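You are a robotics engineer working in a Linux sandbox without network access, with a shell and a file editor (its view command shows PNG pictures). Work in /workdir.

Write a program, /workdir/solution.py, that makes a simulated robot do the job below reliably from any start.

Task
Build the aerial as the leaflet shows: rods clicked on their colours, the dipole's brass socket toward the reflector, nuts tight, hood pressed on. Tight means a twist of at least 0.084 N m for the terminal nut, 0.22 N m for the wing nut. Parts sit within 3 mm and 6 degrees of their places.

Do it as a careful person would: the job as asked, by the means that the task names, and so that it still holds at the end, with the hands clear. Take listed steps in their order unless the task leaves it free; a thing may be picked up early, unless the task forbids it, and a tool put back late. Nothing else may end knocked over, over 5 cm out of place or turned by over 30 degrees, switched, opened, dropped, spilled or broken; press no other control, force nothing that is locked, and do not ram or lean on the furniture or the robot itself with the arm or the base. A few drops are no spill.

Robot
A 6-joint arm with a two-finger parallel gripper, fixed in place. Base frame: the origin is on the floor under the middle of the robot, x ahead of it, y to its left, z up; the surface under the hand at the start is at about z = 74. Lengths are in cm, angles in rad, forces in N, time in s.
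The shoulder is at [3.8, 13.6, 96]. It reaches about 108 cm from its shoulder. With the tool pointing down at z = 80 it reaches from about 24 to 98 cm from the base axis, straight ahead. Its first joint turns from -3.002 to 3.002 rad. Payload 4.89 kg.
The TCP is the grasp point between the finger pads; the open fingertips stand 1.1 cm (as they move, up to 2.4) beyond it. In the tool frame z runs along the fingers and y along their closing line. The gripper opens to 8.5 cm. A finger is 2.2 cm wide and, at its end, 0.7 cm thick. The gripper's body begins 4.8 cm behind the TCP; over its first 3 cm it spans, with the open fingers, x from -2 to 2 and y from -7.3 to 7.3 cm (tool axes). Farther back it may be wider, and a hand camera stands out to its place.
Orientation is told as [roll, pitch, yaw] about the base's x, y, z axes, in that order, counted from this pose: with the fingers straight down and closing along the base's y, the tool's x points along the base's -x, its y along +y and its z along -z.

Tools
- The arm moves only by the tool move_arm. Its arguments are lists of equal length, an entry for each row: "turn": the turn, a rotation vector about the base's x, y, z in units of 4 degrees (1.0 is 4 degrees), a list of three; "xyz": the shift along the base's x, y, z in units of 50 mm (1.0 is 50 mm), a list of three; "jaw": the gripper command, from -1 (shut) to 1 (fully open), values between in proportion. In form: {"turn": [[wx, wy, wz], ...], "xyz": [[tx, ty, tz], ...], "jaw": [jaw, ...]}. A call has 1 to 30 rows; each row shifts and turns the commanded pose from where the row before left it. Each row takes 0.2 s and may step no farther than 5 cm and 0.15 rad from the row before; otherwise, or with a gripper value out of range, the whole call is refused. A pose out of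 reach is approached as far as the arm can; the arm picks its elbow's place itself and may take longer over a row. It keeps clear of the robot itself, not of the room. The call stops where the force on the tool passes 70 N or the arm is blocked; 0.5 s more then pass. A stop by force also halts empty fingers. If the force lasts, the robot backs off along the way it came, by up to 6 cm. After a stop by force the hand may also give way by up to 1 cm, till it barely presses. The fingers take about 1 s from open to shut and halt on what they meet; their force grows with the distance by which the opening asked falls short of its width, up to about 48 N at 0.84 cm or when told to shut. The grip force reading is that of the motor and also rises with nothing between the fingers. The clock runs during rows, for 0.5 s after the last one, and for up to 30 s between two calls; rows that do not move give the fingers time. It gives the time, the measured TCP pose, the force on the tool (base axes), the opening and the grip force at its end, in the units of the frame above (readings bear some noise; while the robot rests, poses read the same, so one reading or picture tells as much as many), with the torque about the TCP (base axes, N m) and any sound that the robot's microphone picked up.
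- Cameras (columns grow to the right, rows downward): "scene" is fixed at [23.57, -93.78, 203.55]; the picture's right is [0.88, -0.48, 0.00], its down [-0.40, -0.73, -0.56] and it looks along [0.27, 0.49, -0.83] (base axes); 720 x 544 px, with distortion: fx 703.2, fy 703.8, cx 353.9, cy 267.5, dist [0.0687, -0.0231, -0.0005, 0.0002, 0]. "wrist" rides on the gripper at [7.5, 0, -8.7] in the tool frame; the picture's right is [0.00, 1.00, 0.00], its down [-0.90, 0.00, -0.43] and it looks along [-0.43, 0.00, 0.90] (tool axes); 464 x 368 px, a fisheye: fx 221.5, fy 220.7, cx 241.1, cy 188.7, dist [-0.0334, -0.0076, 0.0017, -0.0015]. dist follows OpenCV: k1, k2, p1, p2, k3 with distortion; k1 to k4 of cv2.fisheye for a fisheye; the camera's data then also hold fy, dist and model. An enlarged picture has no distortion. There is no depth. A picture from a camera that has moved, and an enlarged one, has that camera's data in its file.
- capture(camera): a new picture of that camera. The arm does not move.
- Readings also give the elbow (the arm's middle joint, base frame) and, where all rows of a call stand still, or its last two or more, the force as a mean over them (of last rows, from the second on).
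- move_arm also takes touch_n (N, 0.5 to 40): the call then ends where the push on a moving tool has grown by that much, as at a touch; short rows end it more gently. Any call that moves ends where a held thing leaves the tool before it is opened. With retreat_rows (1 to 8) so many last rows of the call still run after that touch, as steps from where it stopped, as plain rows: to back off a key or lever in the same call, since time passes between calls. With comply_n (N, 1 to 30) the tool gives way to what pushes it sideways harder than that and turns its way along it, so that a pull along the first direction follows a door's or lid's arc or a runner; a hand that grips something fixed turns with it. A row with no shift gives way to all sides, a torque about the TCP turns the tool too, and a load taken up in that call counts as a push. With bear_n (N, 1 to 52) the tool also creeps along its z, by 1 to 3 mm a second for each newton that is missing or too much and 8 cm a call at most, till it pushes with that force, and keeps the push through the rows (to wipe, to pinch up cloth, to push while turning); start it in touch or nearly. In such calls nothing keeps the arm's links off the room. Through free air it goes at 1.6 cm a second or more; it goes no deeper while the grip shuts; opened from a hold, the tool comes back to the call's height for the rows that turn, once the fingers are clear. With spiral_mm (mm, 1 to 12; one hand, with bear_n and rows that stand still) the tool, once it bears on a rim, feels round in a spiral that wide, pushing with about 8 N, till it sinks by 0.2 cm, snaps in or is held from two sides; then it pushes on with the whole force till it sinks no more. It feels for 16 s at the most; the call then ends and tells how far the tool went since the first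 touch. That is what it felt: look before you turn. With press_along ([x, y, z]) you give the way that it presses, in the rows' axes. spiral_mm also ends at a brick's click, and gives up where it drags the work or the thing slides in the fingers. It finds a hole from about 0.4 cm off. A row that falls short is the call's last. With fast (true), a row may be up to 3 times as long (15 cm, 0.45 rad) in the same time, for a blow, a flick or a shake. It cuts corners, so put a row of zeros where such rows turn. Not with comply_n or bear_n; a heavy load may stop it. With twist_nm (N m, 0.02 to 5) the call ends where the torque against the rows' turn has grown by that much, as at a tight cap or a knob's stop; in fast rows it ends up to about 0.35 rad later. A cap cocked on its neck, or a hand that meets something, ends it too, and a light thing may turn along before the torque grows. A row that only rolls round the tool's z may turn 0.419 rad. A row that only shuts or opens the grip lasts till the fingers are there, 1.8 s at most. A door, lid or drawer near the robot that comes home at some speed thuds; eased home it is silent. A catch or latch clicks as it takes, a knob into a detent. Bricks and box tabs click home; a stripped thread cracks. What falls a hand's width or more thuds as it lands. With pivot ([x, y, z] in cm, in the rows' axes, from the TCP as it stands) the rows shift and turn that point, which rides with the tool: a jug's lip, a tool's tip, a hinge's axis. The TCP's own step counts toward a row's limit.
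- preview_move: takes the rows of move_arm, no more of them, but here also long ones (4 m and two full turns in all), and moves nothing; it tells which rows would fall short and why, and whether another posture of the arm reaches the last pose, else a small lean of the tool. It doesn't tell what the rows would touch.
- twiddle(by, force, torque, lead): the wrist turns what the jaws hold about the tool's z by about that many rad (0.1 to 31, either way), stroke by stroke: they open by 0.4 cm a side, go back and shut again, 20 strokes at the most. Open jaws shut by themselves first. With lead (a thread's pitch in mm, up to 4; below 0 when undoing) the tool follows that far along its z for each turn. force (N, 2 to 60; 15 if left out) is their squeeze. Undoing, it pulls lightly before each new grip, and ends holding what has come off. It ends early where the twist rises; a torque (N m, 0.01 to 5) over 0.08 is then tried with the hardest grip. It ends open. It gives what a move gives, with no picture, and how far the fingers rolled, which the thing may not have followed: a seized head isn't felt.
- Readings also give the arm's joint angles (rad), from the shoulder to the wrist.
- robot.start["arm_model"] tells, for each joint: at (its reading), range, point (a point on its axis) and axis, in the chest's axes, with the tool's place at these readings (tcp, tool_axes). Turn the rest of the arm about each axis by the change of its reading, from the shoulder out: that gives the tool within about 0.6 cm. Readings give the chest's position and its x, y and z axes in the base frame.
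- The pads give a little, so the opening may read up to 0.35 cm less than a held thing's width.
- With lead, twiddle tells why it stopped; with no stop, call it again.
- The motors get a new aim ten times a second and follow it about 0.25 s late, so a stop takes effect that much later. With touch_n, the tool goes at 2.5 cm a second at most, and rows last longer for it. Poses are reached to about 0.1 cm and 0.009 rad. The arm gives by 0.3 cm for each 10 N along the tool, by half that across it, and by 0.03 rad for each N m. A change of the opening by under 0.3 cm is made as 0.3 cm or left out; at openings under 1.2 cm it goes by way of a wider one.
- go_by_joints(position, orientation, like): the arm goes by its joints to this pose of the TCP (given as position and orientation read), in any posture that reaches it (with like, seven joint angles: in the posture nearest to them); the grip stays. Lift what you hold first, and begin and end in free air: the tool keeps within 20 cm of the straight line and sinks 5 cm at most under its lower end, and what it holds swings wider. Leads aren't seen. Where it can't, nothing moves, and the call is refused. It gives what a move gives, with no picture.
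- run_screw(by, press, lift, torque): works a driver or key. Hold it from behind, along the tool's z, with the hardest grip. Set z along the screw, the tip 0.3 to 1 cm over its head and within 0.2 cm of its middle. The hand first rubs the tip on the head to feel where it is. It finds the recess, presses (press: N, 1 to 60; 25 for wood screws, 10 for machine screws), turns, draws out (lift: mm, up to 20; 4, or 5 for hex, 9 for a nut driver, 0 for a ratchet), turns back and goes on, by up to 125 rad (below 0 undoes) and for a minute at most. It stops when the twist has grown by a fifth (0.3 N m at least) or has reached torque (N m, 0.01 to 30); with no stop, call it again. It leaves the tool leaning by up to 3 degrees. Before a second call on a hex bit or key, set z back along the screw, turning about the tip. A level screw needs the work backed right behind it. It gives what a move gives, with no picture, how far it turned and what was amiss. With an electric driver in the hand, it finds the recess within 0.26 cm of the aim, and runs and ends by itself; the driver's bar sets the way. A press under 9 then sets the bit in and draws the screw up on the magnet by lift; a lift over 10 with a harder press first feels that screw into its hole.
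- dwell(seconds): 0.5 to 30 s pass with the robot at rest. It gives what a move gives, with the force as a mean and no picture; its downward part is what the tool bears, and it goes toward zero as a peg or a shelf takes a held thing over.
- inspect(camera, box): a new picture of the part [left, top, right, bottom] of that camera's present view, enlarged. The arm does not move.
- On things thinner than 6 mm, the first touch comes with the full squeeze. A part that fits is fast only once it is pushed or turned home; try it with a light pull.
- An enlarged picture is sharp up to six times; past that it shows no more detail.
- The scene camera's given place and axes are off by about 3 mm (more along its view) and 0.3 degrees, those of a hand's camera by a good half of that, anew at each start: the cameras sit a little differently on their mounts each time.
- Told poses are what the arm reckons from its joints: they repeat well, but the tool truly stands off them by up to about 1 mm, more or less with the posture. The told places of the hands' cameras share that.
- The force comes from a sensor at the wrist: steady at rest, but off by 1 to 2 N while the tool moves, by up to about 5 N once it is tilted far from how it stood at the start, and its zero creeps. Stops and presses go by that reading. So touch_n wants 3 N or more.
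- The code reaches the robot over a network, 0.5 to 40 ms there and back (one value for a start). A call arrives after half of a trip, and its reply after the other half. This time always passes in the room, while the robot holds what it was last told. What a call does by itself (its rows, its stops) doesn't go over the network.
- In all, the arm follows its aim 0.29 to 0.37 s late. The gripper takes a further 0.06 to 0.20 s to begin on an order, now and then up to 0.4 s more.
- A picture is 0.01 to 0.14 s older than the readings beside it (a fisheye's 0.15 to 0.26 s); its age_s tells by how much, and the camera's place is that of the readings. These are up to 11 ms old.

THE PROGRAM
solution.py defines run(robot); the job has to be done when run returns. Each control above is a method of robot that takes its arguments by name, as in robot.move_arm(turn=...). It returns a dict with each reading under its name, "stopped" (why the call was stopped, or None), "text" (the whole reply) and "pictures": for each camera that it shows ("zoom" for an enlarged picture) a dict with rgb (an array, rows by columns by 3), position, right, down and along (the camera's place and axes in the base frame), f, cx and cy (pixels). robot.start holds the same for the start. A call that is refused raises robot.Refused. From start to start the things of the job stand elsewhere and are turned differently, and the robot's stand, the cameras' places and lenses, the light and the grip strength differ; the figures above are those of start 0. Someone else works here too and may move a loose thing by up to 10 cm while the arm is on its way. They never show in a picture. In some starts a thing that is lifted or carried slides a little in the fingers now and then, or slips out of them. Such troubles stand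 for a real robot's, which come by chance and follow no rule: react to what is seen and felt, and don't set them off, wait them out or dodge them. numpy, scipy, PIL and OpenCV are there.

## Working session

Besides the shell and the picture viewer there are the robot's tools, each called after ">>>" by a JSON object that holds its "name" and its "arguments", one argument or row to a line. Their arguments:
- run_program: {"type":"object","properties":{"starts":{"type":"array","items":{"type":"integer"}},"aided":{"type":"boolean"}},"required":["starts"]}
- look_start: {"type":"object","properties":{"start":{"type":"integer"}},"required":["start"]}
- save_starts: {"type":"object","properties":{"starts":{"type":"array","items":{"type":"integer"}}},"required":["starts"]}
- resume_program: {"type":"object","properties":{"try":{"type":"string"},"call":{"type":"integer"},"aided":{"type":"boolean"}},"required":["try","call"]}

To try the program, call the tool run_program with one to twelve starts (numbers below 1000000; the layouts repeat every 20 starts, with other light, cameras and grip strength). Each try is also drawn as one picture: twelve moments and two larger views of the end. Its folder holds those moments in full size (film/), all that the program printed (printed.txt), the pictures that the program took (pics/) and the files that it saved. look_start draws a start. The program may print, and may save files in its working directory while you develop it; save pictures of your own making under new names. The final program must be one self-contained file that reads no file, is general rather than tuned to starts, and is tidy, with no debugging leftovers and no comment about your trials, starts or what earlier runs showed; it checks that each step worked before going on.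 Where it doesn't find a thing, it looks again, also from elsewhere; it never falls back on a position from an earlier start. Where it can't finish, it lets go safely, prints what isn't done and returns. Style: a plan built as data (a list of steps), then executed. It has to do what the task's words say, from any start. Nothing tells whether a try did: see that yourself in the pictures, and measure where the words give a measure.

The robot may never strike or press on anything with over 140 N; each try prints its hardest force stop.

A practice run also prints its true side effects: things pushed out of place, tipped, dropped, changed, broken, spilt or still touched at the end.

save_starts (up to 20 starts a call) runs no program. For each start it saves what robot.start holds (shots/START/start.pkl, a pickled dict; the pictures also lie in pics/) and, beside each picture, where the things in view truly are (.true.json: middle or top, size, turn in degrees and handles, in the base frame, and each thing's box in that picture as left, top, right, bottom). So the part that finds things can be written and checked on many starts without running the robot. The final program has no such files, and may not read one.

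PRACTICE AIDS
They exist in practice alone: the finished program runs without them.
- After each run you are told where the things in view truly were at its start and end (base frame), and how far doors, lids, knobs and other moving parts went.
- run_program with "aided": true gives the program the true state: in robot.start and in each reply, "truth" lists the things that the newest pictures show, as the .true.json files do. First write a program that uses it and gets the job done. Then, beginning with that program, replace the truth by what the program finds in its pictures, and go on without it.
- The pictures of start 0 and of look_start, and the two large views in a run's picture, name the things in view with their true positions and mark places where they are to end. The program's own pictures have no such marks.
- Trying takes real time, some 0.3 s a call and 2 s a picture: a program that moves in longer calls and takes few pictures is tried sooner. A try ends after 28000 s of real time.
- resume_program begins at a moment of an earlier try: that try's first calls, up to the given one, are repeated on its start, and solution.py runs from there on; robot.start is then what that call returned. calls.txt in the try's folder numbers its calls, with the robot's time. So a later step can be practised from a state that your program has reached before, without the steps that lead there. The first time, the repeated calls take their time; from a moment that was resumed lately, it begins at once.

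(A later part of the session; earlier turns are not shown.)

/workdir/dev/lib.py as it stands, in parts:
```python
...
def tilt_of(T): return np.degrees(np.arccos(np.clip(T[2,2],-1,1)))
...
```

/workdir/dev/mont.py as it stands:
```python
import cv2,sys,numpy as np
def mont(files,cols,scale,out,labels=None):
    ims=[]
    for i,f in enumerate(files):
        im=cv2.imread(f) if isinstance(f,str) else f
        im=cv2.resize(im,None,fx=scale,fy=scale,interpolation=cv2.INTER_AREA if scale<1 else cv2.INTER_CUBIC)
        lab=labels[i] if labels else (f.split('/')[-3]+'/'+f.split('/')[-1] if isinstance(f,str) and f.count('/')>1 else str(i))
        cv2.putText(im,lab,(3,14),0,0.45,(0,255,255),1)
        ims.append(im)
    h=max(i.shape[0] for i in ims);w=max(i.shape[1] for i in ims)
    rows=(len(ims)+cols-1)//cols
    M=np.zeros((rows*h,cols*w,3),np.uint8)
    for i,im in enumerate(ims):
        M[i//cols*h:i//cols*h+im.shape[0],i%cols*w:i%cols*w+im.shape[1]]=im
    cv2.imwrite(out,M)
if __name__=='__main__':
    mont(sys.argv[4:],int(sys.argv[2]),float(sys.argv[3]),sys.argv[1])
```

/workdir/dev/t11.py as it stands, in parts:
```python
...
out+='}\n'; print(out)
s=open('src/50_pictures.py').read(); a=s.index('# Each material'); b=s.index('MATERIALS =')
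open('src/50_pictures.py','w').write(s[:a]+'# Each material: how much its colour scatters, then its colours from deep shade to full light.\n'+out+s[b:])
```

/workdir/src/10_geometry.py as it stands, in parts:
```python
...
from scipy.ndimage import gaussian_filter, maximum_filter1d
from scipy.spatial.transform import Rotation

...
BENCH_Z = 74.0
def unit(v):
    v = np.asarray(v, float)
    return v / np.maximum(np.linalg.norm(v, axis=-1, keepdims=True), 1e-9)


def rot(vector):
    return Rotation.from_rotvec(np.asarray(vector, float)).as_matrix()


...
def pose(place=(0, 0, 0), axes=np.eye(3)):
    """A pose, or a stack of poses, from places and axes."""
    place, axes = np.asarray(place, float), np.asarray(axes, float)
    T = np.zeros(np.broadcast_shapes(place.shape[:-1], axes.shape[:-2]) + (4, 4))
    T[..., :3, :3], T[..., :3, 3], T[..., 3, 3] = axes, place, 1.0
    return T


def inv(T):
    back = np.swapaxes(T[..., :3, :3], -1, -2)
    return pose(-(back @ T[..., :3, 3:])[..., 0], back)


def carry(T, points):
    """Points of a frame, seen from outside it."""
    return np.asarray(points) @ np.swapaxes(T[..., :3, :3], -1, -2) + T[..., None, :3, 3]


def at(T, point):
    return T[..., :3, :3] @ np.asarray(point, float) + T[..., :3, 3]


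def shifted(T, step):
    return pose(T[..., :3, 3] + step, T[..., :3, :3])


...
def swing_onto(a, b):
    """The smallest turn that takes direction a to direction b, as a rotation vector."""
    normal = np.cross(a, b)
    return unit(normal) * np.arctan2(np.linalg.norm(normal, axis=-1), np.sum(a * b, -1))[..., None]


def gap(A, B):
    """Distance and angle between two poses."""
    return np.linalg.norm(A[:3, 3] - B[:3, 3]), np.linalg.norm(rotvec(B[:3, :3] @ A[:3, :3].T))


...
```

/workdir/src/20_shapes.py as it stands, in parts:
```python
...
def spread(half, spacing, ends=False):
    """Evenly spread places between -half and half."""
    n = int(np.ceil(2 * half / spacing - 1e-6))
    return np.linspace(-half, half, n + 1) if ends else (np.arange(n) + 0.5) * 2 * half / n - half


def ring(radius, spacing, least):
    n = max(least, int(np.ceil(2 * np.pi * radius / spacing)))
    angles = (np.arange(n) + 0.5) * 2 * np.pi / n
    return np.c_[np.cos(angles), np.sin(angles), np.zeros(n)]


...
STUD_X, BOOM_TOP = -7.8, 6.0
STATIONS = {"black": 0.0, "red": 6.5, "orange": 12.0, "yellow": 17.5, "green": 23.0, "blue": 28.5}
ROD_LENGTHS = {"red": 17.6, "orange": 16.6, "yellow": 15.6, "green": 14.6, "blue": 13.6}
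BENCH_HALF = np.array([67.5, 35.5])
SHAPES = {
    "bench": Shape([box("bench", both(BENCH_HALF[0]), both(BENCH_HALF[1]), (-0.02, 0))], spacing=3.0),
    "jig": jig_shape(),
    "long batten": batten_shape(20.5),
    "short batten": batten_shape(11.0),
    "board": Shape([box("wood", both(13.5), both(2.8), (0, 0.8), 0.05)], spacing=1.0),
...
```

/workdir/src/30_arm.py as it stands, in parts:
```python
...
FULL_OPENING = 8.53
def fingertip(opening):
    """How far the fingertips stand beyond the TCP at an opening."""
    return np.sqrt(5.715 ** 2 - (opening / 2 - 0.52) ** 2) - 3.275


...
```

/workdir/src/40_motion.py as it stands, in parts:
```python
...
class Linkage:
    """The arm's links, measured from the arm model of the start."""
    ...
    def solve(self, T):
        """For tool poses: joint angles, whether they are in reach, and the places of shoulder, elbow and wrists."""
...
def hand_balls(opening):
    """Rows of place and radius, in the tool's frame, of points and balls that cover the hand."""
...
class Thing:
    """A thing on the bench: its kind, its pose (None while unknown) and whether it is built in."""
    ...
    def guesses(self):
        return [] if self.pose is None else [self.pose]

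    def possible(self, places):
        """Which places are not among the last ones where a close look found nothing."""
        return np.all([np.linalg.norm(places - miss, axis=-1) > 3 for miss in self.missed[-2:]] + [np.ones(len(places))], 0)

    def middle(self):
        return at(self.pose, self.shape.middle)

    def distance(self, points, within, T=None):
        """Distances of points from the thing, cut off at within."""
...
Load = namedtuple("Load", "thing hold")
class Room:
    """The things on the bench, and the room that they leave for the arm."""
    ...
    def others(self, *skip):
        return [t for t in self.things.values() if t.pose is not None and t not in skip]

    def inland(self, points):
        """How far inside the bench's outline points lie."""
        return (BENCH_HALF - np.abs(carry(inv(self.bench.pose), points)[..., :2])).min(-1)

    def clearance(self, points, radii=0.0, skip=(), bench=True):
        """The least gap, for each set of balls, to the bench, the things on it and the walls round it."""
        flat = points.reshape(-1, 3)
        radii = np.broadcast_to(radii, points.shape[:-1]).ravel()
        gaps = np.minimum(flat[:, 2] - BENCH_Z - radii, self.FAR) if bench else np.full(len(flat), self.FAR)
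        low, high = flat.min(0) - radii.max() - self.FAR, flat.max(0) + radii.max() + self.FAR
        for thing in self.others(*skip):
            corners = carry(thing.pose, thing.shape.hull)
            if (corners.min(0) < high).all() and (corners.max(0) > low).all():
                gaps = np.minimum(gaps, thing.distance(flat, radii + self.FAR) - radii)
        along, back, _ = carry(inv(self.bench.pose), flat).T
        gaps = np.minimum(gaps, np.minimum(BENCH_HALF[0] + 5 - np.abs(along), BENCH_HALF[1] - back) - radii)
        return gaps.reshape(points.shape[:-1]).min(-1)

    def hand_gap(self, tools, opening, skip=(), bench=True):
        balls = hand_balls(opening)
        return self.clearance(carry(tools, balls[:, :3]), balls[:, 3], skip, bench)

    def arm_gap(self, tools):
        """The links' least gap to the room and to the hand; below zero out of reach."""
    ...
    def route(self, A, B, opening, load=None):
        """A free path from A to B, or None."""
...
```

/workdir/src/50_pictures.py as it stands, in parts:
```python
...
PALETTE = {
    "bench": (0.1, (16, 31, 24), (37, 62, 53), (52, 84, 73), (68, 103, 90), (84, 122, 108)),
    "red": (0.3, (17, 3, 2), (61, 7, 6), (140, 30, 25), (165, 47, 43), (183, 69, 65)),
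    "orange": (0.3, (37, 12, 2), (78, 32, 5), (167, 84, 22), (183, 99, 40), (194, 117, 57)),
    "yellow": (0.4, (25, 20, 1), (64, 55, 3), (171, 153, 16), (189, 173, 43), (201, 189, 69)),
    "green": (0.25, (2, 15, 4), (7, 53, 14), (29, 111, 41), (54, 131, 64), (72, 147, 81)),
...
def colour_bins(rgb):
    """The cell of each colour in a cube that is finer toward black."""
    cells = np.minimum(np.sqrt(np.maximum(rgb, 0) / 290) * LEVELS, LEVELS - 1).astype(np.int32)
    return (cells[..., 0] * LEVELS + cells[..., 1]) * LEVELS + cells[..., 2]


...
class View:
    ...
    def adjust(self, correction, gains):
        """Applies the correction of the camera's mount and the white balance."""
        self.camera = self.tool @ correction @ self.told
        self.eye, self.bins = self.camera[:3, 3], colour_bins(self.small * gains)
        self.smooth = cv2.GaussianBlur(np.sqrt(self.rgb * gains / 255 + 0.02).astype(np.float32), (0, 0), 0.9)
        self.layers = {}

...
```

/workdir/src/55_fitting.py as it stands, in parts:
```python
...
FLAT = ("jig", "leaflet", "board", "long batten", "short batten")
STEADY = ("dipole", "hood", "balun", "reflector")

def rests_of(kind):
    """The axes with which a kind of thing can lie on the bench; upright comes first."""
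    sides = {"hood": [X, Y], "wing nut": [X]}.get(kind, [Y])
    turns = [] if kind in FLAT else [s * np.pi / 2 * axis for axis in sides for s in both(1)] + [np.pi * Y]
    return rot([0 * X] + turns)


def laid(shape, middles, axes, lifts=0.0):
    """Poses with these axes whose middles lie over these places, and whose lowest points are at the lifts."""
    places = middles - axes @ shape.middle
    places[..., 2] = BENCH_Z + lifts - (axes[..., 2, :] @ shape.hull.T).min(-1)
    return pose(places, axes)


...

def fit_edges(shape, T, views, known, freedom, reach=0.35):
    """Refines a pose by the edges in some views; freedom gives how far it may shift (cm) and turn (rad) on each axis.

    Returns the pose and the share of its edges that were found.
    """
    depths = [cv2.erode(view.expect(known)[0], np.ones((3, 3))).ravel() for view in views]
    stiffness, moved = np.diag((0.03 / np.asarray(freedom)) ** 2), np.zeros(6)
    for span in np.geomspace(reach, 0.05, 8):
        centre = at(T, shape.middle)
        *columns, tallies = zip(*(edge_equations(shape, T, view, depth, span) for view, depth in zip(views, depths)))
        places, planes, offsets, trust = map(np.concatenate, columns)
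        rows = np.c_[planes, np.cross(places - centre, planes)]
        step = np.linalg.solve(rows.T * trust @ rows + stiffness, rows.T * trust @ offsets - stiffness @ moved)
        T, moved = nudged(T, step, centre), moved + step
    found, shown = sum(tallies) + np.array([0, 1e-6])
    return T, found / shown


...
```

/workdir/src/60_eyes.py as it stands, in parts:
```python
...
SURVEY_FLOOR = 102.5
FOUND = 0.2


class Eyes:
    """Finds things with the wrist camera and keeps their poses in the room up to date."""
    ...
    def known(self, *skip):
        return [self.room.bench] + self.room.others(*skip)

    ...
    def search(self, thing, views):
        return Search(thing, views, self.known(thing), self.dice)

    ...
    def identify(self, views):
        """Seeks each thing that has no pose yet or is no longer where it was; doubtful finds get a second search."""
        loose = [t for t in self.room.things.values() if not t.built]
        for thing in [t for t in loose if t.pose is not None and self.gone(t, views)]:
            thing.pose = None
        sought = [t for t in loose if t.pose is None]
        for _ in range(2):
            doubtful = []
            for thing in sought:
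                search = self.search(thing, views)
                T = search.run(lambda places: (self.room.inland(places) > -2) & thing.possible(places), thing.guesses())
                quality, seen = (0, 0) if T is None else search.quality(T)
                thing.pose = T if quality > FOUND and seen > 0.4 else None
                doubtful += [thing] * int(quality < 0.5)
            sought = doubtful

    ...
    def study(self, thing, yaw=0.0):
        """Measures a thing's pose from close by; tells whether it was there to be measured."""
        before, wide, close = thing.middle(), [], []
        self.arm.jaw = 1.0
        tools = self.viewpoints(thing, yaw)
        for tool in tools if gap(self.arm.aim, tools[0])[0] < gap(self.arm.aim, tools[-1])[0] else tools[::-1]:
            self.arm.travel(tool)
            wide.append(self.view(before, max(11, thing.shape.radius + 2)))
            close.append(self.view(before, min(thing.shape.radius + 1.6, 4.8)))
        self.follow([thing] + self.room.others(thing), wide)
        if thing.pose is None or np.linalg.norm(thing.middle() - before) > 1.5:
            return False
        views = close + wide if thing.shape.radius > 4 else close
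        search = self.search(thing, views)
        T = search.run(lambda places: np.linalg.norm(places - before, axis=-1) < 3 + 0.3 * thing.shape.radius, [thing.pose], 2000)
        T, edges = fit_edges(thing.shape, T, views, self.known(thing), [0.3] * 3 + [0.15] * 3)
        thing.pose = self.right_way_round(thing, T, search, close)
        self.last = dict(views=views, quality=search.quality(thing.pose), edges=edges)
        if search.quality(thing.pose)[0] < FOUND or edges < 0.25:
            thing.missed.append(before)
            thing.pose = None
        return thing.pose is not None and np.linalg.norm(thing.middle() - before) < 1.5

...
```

View /workdir/tmp/m1.png

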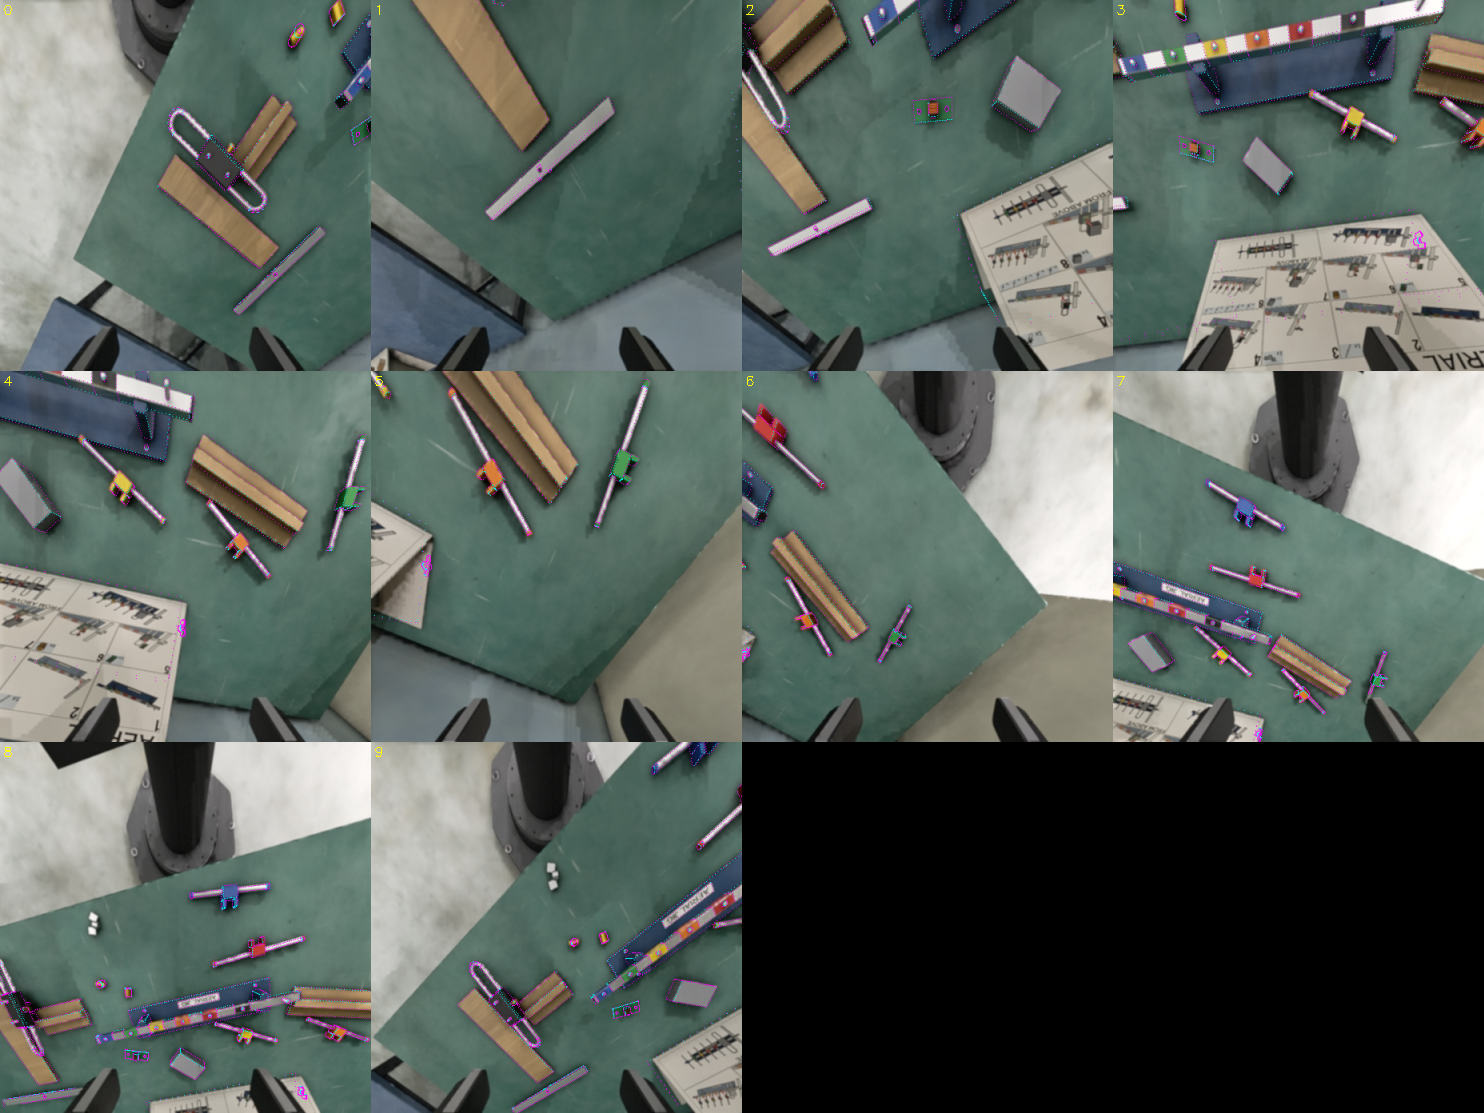

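```bash
cd /workdir && python3 - <<'E'
s=open('src/50_pictures.py').read()
s=s.replace('''        self.eye, self.bins = self.camera[:3, 3], colour_bins(self.small * gains)
''','''        glare = self.small.min(-1, keepdims=True) > 230
        self.eye, self.bins = self.camera[:3, 3], colour_bins(np.where(glare, PALETTE["metal"][-1], self.small * gains))
''')
open('src/50_pictures.py','w').write(s)
s=open('src/40_motion.py').read()
s=s.replace('''    def clearance(self,''','''    def open_bench(self, points):
        """Which points lie over the bench and clear of the leaflet."""
        leaflet = self.things["leaflet"]
        if leaflet.pose is None:
            return self.inland(points) > -2
        beside = np.abs(carry(inv(leaflet.pose), points)[..., :2]) > leaflet.shape.high[:2] + 1.0
        return (self.inland(points) > -2) & beside.any(-1)

    def clearance(self,''')
open('src/40_motion.py','w').write(s)
s=open('src/55_fitting.py').read()
s=s.replace('''def fit_edges(shape, T, views, known, freedom, reach=0.35):
    """Refines a pose by the edges in some views; freedom gives how far it may shift (cm) and turn (rad) on each axis.
''','''def fit_edges(shape, T, views, known, freedom, reach=0.35, axes=np.eye(3)):
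    """Refines a pose by the edges in some views; freedom gives how far it may shift (cm) and turn (rad) on each of the axes.
''')
s=s.replace('''    stiffness, moved = np.diag((0.03 / np.asarray(freedom)) ** 2), np.zeros(6)
''','''    springs = np.kron(np.eye(2), axes) * 0.03 / freedom
    stiffness, moved = springs @ springs.T, np.zeros(6)
''')
open('src/55_fitting.py','w').write(s)
s=open('src/60_eyes.py').read()
s=s.replace('''                T = search.run(lambda places: (self.room.inland(places) > -2) & thing.possible(places), thing.guesses())
                quality, seen = (0, 0) if T is None else search.quality(T)
                thing.pose = T if quality > FOUND and seen > 0.4 else None
                doubtful += [thing] * int(quality < 0.5)
''','''                guesses, thing.pose = thing.guesses(), None
                T = search.run(lambda places: self.room.open_bench(places) & thing.possible(places), guesses)
                quality, seen = (0, 0) if T is None else search.quality(T)
                if quality > FOUND and seen > 0.4:
                    thing.pose = fit_edges(thing.shape, T, views, self.known(), LEVEL, 0.8)[0] if thing.kind in FLAT else T
                doubtful += [thing] * int(quality < 0.5)
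''')
s=s.replace("FOUND = 0.2\n","FOUND = 0.2\nLEVEL = (0.5, 0.5, 0.005, 0.001, 0.001, 0.05)\nLOOSE = (0.3, 0.3, 0.3, 0.15, 0.15, 0.15)\n")
s=s.replace("[0.3] * 3 + [0.15] * 3","LOOSE")
open('src/60_eyes.py','w').write(s)
E
cat > src/65_planning.py <<'E'
# ---------------------------------------------------------------- grips and moves

Pinch = namedtuple("Pinch", "frame half cost")
Grips = namedtuple("Grips", "tool width cost")
Move = namedtuple("Move", "hold width way_in way_out target")

PAD = 1.1
SPARE = 1.0


def flat_pinch(axis, xs, ys, zs, cost=0.0):
    """A block of a thing that the pads may squeeze along an axis."""
    spans, axes = np.array([xs, ys, zs], float), rot(swing_onto(Y, axis))
    return [Pinch(pose(spans.mean(1), axes), np.abs((spans[:, 1] - spans[:, 0]) / 2 @ axes), cost)]


def tube_pinches(x, z, ys, ways, cost):
    """Ways to squeeze a tube that runs along y, on either side of the thing's middle."""
    return [Pinch(pose((x, s * np.mean(ys), z), rot(angle * Y) @ rot(np.pi / 2 * Z)), np.array([np.ptp(ys) / 2, 0.3, 0.05]), cost)
            for s in both(1) for angle in np.arange(ways) * np.pi / ways]


def pinches_of(kind):
    if kind.endswith("rod"):
        return (flat_pinch(X, both(1.0), both(1.1), (0.1, 1.65)) + flat_pinch(Y, both(0.85), both(1.26), (-1.05, 1.65))
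                + flat_pinch(Z, both(0.85), both(1.1), (-1.2, 1.8), 0.3) + tube_pinches(0, 1.2, (1.5, 6.2), 2, 0.8))
    return {
        "reflector": flat_pinch(X, both(0.9), both(11.8), (0.05, 0.75)) + flat_pinch(Z, both(0.85), both(11.8), (0, 0.8), 0.3),
        "wing nut": flat_pinch(Y, both(0.2), both(0.69), (0.05, 0.75)) + flat_pinch(X, both(1.84), both(0.35), (1.0, 1.7), 0.3)
        + flat_pinch(Z, both(1.0), both(0.3), (0, 1.65), 0.8),
        "dipole": flat_pinch(X, both(2.1), both(3.5), (0.1, 1.45)) + flat_pinch(Y, both(1.9), both(3.7), (0.1, 1.45), 0.4)
        + [p for ys in ((-9, -4), (4, 9)) for p in flat_pinch(X, both(1.8), ys, (0.85, 0.95), 0.3)]
        + [p for x in both(1.5) for p in tube_pinches(x, 0.9, (4, 9), 6, 0.8)],
        "balun": flat_pinch(X, both(0.9), both(0.45), (0.3, 1.1)) + flat_pinch(Y, both(0.7), both(0.65), (0.3, 1.1))
        + flat_pinch(X, both(1.2), both(2.8), (0, 0.16), 1.0),
        "nut": flat_pinch(Y, both(0.15), both(0.66), (0.05, 1.65)) + flat_pinch(Z, both(0.45), both(0.45), (0, 1.7), 0.6),
        "hood": flat_pinch(X, both(2.1), both(3.6), (0.9, 2.8)) + flat_pinch(Y, both(2.0), both(3.7), (0.9, 2.8), 0.3)
        + flat_pinch(Z, both(2.0), both(3.6), (0, 2.9), 0.8),
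    }[kind]


def pinch_grips(shape, pinch):
    """Grips on a pinch from all round its axis; the less of it the pads cover and the farther off the middle, the dearer."""
    width = 2 * pinch.half[1]
    patch = np.array([(x, 0, z) for x in spread(pinch.half[0], 0.2) for z in spread(pinch.half[2], 0.1)])
    body = carry(inv(pinch.frame), np.concatenate([shape.outline, shape.skin[:, :3]]))
    beside = body[np.abs(np.abs(body[:, 1]) - width / 2 - 1.0) < 0.92]
    tools, covers, levers = [], [], []
    for axes in rot(np.radians(np.arange(0, 360, 5.0))[:, None] * Y):
        (x, _, z), (bx, _, bz) = (patch @ axes).T, (beside @ axes).T
        sides = np.linspace(-1, 1, 13 if x.max() < 3 else 21) * (x.max() + 0.7)
        side, end = np.array(list(itertools.product(sides, z.min() + np.arange(0.2, min(np.ptp(z) + 0.9, 3), 0.15)))).T[..., None]
        covered = np.clip(np.minimum(PAD - np.abs(x - side), end - z) / 0.3, 0, 1)
        free = np.maximum(np.abs(bx - side) - PAD, bz - end).min(-1, initial=1) > 0.2
        middles = carry(pinch.frame, covered @ patch / np.maximum(covered.sum(-1, keepdims=True), 1e-6))
        tools.append((pinch.frame @ pose(np.c_[side, 0 * side, end - fingertip(width)] @ axes.T, axes))[free])
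        covers.append(covered.sum(-1)[free])
        levers.append(np.linalg.norm(middles - shape.middle, axis=-1)[free])
    tools, covers, levers = map(np.concatenate, (tools, covers, levers))
    shares = covers / np.minimum(covers.max(), 150)
    keep = shares > 0.15
    costs = pinch.cost - 0.6 * np.log(np.minimum(shares[keep], 1)) + 0.08 * levers[keep]
    tools = np.concatenate([tools[keep], tools[keep] @ pose(axes=rot(np.pi * Z))])
    return Grips(tools, np.full(len(tools), width), np.tile(costs, 2))


@functools.cache
def grips_of(kind):
    """All grips on a kind of thing, with the tool's pose in the thing's frame."""
    return Grips(*map(np.concatenate, zip(*(pinch_grips(SHAPES[kind], pinch) for pinch in pinches_of(kind)))))


def twins(kind, T):
    """The poses in which a thing is the same as in T."""
    count = {"nut": 12, "dipole": 1}.get(kind, 2)
    return T @ pose(axes=rot(np.arange(count)[:, None] * 2 * np.pi / count * Z))


def spare(width):
    """The opening with which the fingers go round a thing of this width."""
    return min(width + SPARE, FULL_OPENING)


def tightness(gaps, least):
    """A cost that grows as a gap shrinks, and has no bound below the least."""
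    return np.where(gaps < least, np.inf, 0.12 / np.maximum(gaps, least))


def by_width(widths, function):
    """Gathers function(which, width) over the sets of grips that have the same width."""
    result = np.zeros(len(widths))
    for width in np.unique(widths):
        result[widths == width] = function(widths == width, width)
    return result


def headroom(tools, widths):
    """How far hands stay above the bench, open or shut."""
    def lowest_ball(which, width):
        balls = np.concatenate([hand_balls(width), hand_balls(spare(width))])
        balls = balls[ConvexHull(balls[:, :3] * (1 + 0.05 * balls[:, 3:])).vertices]
        return (tools[which, 2, :3] @ balls[:, :3].T - balls[:, 3]).min(-1) + tools[which, 2, 3] - BENCH_Z
    return by_width(widths, lowest_ball)


class Planner:
    """Chooses how to grip a thing, how to get it out, and where to put it down if it can't go straight to its seat."""

    def __init__(self, room):
        self.room = room
        self.dice = np.random.default_rng(2)
        self.ignored = ()

    def lean_cost(self, tools):
        upright = -tools[:, 2, 2]
        return np.where(upright > 0.35, 0.8 * (1 - upright), np.inf)

    def reach_cost(self, tools):
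        """The cost of the arm's posture at each tool pose and a little above it."""
        angles, fine, _ = self.room.linkage.solve(tools)
        fine &= self.room.linkage.solve(shifted(tools, 5 * Z))[1]
        return np.where(fine, 0.02 * angles[:, 5] ** 2 + 0.3 * (1 - np.sin(angles[:, 4])), np.inf)

    def room_cost(self, tools, widths, thing):
        """The cost of the gaps that open hands and the arm keep at these tool poses."""
        skip = (thing, *self.ignored)
        gaps = by_width(widths, lambda which, width: np.minimum(
            self.room.hand_gap(tools[which], spare(width), skip, bench=False),
            self.room.hand_gap(tools[which], width, skip, bench=False)))
        return tightness(gaps, 0.13) + tightness(self.room.arm_gap(tools) - 1.0, 0.2)

    def shortlist(self, costs, count):
        """The cheapest entries and a sample of the dearer ones."""
        finite = np.flatnonzero(np.isfinite(costs))
        return finite[np.argsort(costs[finite] - 0.25 * self.dice.gumbel(size=len(finite)))[:count]]

    def reachable(self, thing):
        """The grips that the arm can bring to a thing without touching the bench, with the thing's pose for each."""
        grips = grips_of(thing.kind)
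        poses = twins(thing.kind, thing.pose)[:6 if thing.kind == "nut" else 1]
        which, index = np.nonzero(poses[:, 2, :3] @ grips.tool[:, :3, 2].T < -0.35)
        tools, widths = poses[which] @ grips.tool[index], grips.width[index]
        costs = grips.cost[index] + self.lean_cost(tools) + 0.3 * tightness(headroom(tools, widths), 0.1)
        keep = np.isfinite(costs)
        return tools[keep], Grips(grips.tool[index[keep]], widths[keep], costs[keep] + self.reach_cost(tools[keep]))

    def ways_out(self, thing):
        """Lists of shifts that get a thing clear, so that it can rise freely after the last; short ones come first."""
        skip, along = (thing, *self.ignored), unit(thing.pose[:3, 1] * [1, 1, 0])
        directions = [along, -along, *ring(1, 9, 12)]
        ways = [[3 * Z]] + [[3 * unit(Z + 0.6 * d)] for d in directions]
        ways += [[lift * Z, lift * Z + length * d] for length in (2, 4, 7, 10, 14, 19) for lift in (0.6, 1.3) for d in directions]
        outline, found = carry(thing.pose, thing.shape.outline), []
        for way in ways:
            shifts, run = self.along(way + [way[-1] + 10 * Z])
            gaps = self.room.clearance(outline + shifts[:, None], 0.0, skip)
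            if (gaps >= np.minimum(min(gaps[0], 0) - 0.1 + 0.25 * run, 0.3)).all():
                found.append(way)
            if len(found) >= 14:
                break
        return found

    @staticmethod
    def along(way):
        """Closely spaced shifts along a list of shifts, and the length gone at each."""
        stops = [np.zeros(3)] + list(way)
        shifts = np.concatenate([stops[:1]] + [np.linspace(a, b, 2 + int(np.linalg.norm(b - a) / 0.7))[1:]
                                               for a, b in zip(stops, stops[1:])])
        return shifts, np.r_[0, np.cumsum(np.linalg.norm(np.diff(shifts, axis=0), axis=1))]

    def clear_way(self, tool, opening, ways, skip):
        """The tool poses of the first of these lists of shifts that the hand can follow and rise from; None if none."""
        for way in ways:
            tools = shifted(tool, self.along(way + [way[-1] + 3 * Z])[0])
            gaps = np.minimum(self.room.hand_gap(tools, opening, skip), self.room.arm_gap(tools) - 0.8)
            if gaps.min() >= np.clip(gaps[0] - 0.08, 0.05, 0.3):
                return shifted(tool, np.array(way))
        return None

    def way_in(self, tool, width):
        """Where the open hand starts from to get to a grip, or goes to when it leaves it."""
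        ways = [[length * unit(share * Z - (1 - share) * tool[:3, 2])] for length in (3.5, 7, 12) for share in (0, 0.5, 1)]
        return self.clear_way(tool, spare(width), ways, self.ignored)

    def complete(self, thing, tools, grips, target_for):
        """The cheapest of these grips for which there are ways in and out and a target."""
        some = self.shortlist(grips.cost, 1500)
        if not len(some):
            return None
        costs = grips.cost[some] + self.room_cost(tools[some], grips.width[some], thing)
        ways = self.ways_out(thing) if np.isfinite(costs).any() else []
        ranked = some[np.r_[np.argsort(costs)[:8], self.shortlist(costs, 50)]][:np.isfinite(costs).sum() + 8]
        for i in ranked if ways else []:
            load, width = Load(thing, inv(grips.tool[i])), grips.width[i]
            way_in = self.way_in(tools[i], width) if np.isfinite(costs[some == i][0]) else None
            way_out = None if way_in is None else self.clear_way(tools[i], width, ways, (thing, *self.ignored))
            target = None if way_out is None else target_for(load, width, way_out[-1])
            if target is not None:
                return Move(load.hold, width, [way_in[0], tools[i]], list(way_out), target)
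        return None

    def to_seat(self, thing, seat):
        """A move that takes a thing in an upright hand to its seat; None if there is none."""
        tools, grips = self.reachable(thing)
        keep = np.flatnonzero((grips.tool[:, 2, 2] < -0.9999) & np.isfinite(grips.cost))
        tools, grips = tools[keep], Grips(*(column[keep] for column in grips))
        if not len(keep):
            return None
        seats = twins(thing.kind, seat)
        costs = np.array([self.reach_cost(T @ grips.tool) + self.room_cost(T @ grips.tool, grips.width, thing) for T in seats])

        def best_seat(load, width, start):
            i = np.abs(grips.tool - inv(load.hold)).sum((1, 2)).argmin()
            T = seats[costs[:, i].argmin()]
            return T if self.ignored or self.room.route(start, shifted(T @ grips.tool[i], 3 * Z), width, load) is not None else None
        return self.complete(thing, tools, grips._replace(cost=grips.cost + costs.min(0)), best_seat)

    def to_bench(self, thing):
        """A move that puts a thing on a bare part of the bench, upright or else as nearly so as may be; None if there is none."""
        tools, grips = self.reachable(thing)
        rests = rests_of(thing.kind)
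        for axes in sorted(rests, key=lambda axes: -axes[2, 2] - 0.1 * axes[2] @ thing.pose[2, :3]):
            there = laid(thing.shape, np.zeros(3), axes) @ grips.tool
            costs = grips.cost + self.lean_cost(there) + 0.3 * tightness(headroom(there, grips.width), 0.1)
            spots = functools.cache(lambda: self.spots(thing, axes))
            move = self.complete(thing, tools, grips._replace(cost=costs), lambda *held: self.best_spot(*spots(), *held))
            if move is not None:
                return move
        return None

    def spots(self, thing, axes):
        """Poses on the bench with these axes, turned any way, and their costs: roomy, handy and near by is cheap."""
        room, base = self.room, self.room.linkage.base
        places = carry(room.bench.pose, [(x, y, 0) for x in spread(BENCH_HALF[0], 3) for y in spread(BENCH_HALF[1], 3)])
        radii = np.linalg.norm((places - base)[:, :2], axis=1)
        places = places[(radii > 34) & (radii < 78) & (room.inland(places) > 7)]
        poses = laid(thing.shape, np.repeat(places, 12, 0), np.tile(rot(spread(np.pi, np.pi / 6)[:, None] * Z) @ axes, (len(places), 1, 1)))
        marks = carry(poses, thing.shape.middle + np.linspace(-1, 1, 5)[:, None] * thing.shape.high[1] * Y).reshape(-1, 3)
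        free = np.min([t.distance(marks, 12) for t in room.others(thing)] + [room.off_site(marks) + 2, room.inland(marks) + 2], 0)
        middles = at(poses, thing.shape.middle)
        outward = (middles - base) * [1, 1, 0]
        costs = 40 * tightness(free.reshape(-1, 5).min(-1) - 2.5, 1.5) + np.square((np.linalg.norm(outward, axis=1) - 56) / 35)
        costs += 0.012 * np.linalg.norm(middles - thing.middle(), axis=1) + 0.5 * np.sum(unit(outward) * poses[:, :3, 2], -1)
        return poses, costs

    def best_spot(self, poses, costs, load, width, start):
        tools = poses @ inv(load.hold)
        some = self.shortlist(costs + self.reach_cost(tools), 250)
        costs = costs[some] + self.reach_cost(tools[some]) + 6 * self.room_cost(tools[some], np.full(len(some), width), load.thing)
        for i in some[np.argsort(costs)[:min(np.isfinite(costs).sum(), 4)]]:
            if self.ignored or self.room.route(start, shifted(tools[i], 2 * Z), width, load) is not None:
                return poses[i]
        return None

    def in_the_way(self, thing):
        """A loose part whose removal would let a thing be moved; None if there is none."""
        near = [t for t in self.room.others(thing) if not t.built and t.kind not in FLAT]
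        outline = carry(thing.pose, thing.shape.outline)
        near = sorted(near, key=lambda t: t.distance(outline, 12).min())[:3]
        try:
            for self.ignored in [(t,) for t in near] + [tuple(near)]:
                if self.to_bench(thing) is not None:
                    return self.ignored[0]
            return None
        finally:
            self.ignored = ()
E
python3 - <<'E'
s=open('/workdir/src/10_geometry.py').read()
s=s.replace("from scipy.spatial.transform","from scipy.spatial import ConvexHull\nfrom scipy.spatial.transform")
open('/workdir/src/10_geometry.py','w').write(s)
s=open('/workdir/src/40_motion.py').read()
s=s.replace('''    def clearance(self,''','''    def off_site(self, points):
        """How far points lie outside the part of the bench that the finished aerial covers."""
        x, y, _ = np.moveaxis(carry(inv(self.things["jig"].pose), points), -1, 0)
        return np.maximum(np.abs(x - 10) - 21, np.abs(y) - (10.5 - 0.13 * x))

    def clearance(self,''')
open('/workdir/src/40_motion.py','w').write(s)
s=open('/workdir/src/20_shapes.py').read()
s+='''SEATS = {"reflector": (STUD_X, 0, BOOM_TOP), "wing nut": (STUD_X, 0, 6.8), "dipole": (0, 0, BOOM_TOP), "balun": (0, 0, 8.0),
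         "first nut": (0, -2.1, 8.16), "second nut": (0, 2.1, 8.16), "hood": (0, 0, 7.6),
         **{colour + " rod": (STATIONS[colour], 0, BOOM_TOP) for colour in ROD_LENGTHS}}
'''
open('/workdir/src/20_shapes.py','w').write(s)
E
cat >> dev/lib.py <<'E'
def offline_room(run):
    d=pickle.load(open(run+'/meta2.pkl','rb')); G=pickle.load(open(run+'/gt.pkl','rb'))
    st=pickle.load(open('/workdir/shots/%d/start.pkl'%(int(run.split('start')[1])%20),'rb'))
    N={'nut 1':'first nut','nut 2':'second nut'}
    room=Room(Linkage(st),{N.get(n,n):Thing(N.get(n,n),'nut' if n in N else n) for n in G}); room.bench.pose=d['bench']
    for n,T in G.items(): room.things[N.get(n,n)].pose=T
    return room
def lean(T): return np.degrees(np.arccos(-T[2,2].clip(-1,1)))
E
cat > dev/t14.py <<'E'
# dry run of the planner over a whole build
exec(open('/workdir/dev/lib.py').read())
for run in sys.argv[1:]:
    room=offline_room(run); P=Planner(room); TH=room.things; jig=TH['jig']; t0=time.time(); out=[]
    def desc(m,th): return 'w%.1f l%d/%d o%d'%(m.width,lean(m.way_in[1]),lean(m.target@inv(m.hold)),gap(m.way_in[1],m.way_out[-1])[0])
    def aside(th,depth=0):
        m=P.to_bench(th)
        if m is None:
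            b=P.in_the_way(th); s='BLOCKED by %s '%(b and b.name)
            return s+(aside(b,1)+' then '+aside(th,1) if b and not depth else '')
        s='[%d>%d %s]'%(tilt_of(th.pose),tilt_of(m.target),desc(m,th)); th.pose=m.target; return s
    for n in list(SEATS)[1:]:
        if room.off_site(carry(TH[n].pose,TH[n].shape.outline)).min()<1: out.append('clear '+n+aside(TH[n]))
    for n in SEATS:
        th=TH[n]; s=n[:6]
        for k in range(4):
            m=P.to_seat(th,jig.pose@pose(SEATS[n]))
            if m: s+=' '+desc(m,th); break
            s+=aside(th)
        else: s+=' FAILED'
        th.pose=jig.pose@pose(SEATS[n]); th.built=True; out.append(s)
    print(run[-2:],int(time.time()-t0),'; '.join(out),flush=True)
E
timeout 300 python3 dev/t14.py runs/023_start41 runs/023_start50
```

```text
41 52 clear red rod[87>0 w2.5 l62/25 o3]; clear yellow rod[89>0 w2.5 l64/24 o3]; clear blue rod[88>89 w2.5 l1/0 o3]; reflec w1.8 l1/0 o3; wing n[90>0 w3.7 l25/65 o3] w3.7 l0/0 o3; dipole w4.2 l0/0 o3; balun w1.8 l0/0 o3; first [91>0 w1.3 l66/25 o3] w1.3 l0/0 o3; second[89>0 w1.3 l54/34 o3] w1.3 l0/0 o3; hood w4.2 l11/0 o3; red ro w2.0 l0/0 o3; orange[88>0 w2.5 l63/25 o3] w2.0 l0/0 o3; yellow w2.0 l0/0 o3; green [90>89 w2.5 l20/19 o3][89>89 w2.5 l0/0 o3][89>89 w2.5 l0/0 o3][89>89 w2.5 l0/0 o3] FAILED; blue r[89>89 w2.5 l0/0 o3][89>89 w2.5 l0/0 o3][89>89 w2.5 l0/0 o3][89>89 w2.5 l0/0 o3] FAILED
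50 38 clear balun[0>0 w1.3 l0/0 o3]; clear second nut[89>89 w1.3 l0/0 o3]; clear hood[0>0 w4.2 l0/0 o3]; clear red rod[88>89 w2.5 l1/0 o3]; clear yellow rod[89>89 w2.5 l0/0 o3]; reflec w1.8 l2/0 o3; wing n[89>0 w3.7 l64/24 o3] w3.7 l0/0 o3; dipole w4.2 l18/0 o3; balun w1.8 l0/0 o3; first [89>0 w1.3 l64/25 o3] w1.3 l0/0 o3; second[89>89 w1.3 l0/0 o3][89>89 w1.3 l0/0 o3][89>89 w1.3 l0/0 o3][89>89 w1.3 l0/0 o3] FAILED; hood w4.2 l0/0 o3; red ro[89>89 w2.5 l0/0 o3][89>89 w2.5 l0/0 o3][89>89 w2.5 l0/0 o3][89>89 w2.5 l0/0 o3] FAILED; orange[90>89 w2.5 l0/0 o3][89>89 w2.5 l0/0 o3][89>89 w2.5 l0/0 o3][89>89 w2.5 l0/0 o3] FAILED; yellow[89>89 w2.5 l0/0 o3][89>89 w2.5 l0/0 o3][89>89 w2.5 l0/0 o3][89>89 w2.5 l0/0 o3] FAILED; green [87>89 w2.5 l2/0 o3][89>89 w2.5 l0/0 o3][89>89 w2.5 l0/0 o3][89>89 w2.5 l0/0 o3] FAILED; blue r[87>89 w2.5 l2/0 o3][89>89 w2.5 l0/0 o3][89>89 w2.5 l0/0 o3][89>89 w2.5 l0/0 o3] FAILED
```

```bash
cd /workdir && cat > dev/t15.py <<'E'
exec(open('/workdir/dev/lib.py').read())
for k,side in (('red rod',rot(-np.pi/2*Y)),('nut',rot(-np.pi/2*Y)),('wing nut',rot(np.pi/2*X))):
    t0=time.time(); G=grips_of(k); print(k,len(G.cost),time.time()-t0); sh=SHAPES[k]
    A=laid(sh,np.zeros(3),side)@G.tool; B=laid(sh,np.zeros(3),np.eye(3))@G.tool
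    ha,hb=headroom(A,G.width),headroom(B,G.width); la=np.degrees(np.arccos(-A[:,2,2].clip(-1,1))).round(); lb=np.degrees(np.arccos(-B[:,2,2].clip(-1,1))).round()
    for cam in (1,-1):
        s=''
        for l in range(20,75,5):
            m=(la==l)&(lb==90-l)&(A[:,2,0]*cam>0)&(ha>.1)&(hb>.1)
            if m.any(): i=np.flatnonzero(m)[(G.cost+.036/ha+.036/hb)[m].argmin()]; s+=' %d:%.2f(%.2f,%.2f)'%(l,G.cost[i],ha[i],hb[i])
        print('  cam up' if cam>0 else '  cam down',s)
E
timeout 300 python3 dev/t15.py
```

```text
red rod 93132 0.18627071380615234
  cam up  65:1.03(1.02,0.17)
  cam down 
nut 36952 0.02308940887451172
  cam up  50:1.17(0.11,0.22) 55:0.87(0.14,0.12) 60:1.01(0.26,0.18) 65:0.71(0.14,0.21)
  cam down  50:1.17(0.11,0.22)
wing nut 50444 0.03474926948547363
  cam up  40:0.86(0.11,0.16) 45:0.87(0.20,0.11) 50:0.88(0.18,0.21) 55:0.88(0.15,0.32) 60:0.69(0.21,0.22) 65:0.52(0.14,0.21) 70:1.00(0.14,0.21)
  cam down  20:1.13(0.17,0.32) 25:0.79(0.16,0.13) 30:0.82(0.10,0.18) 35:1.30(0.17,0.32) 40:0.86(0.11,0.16) 45:0.87(0.20,0.11) 50:0.88(0.18,0.21)
```

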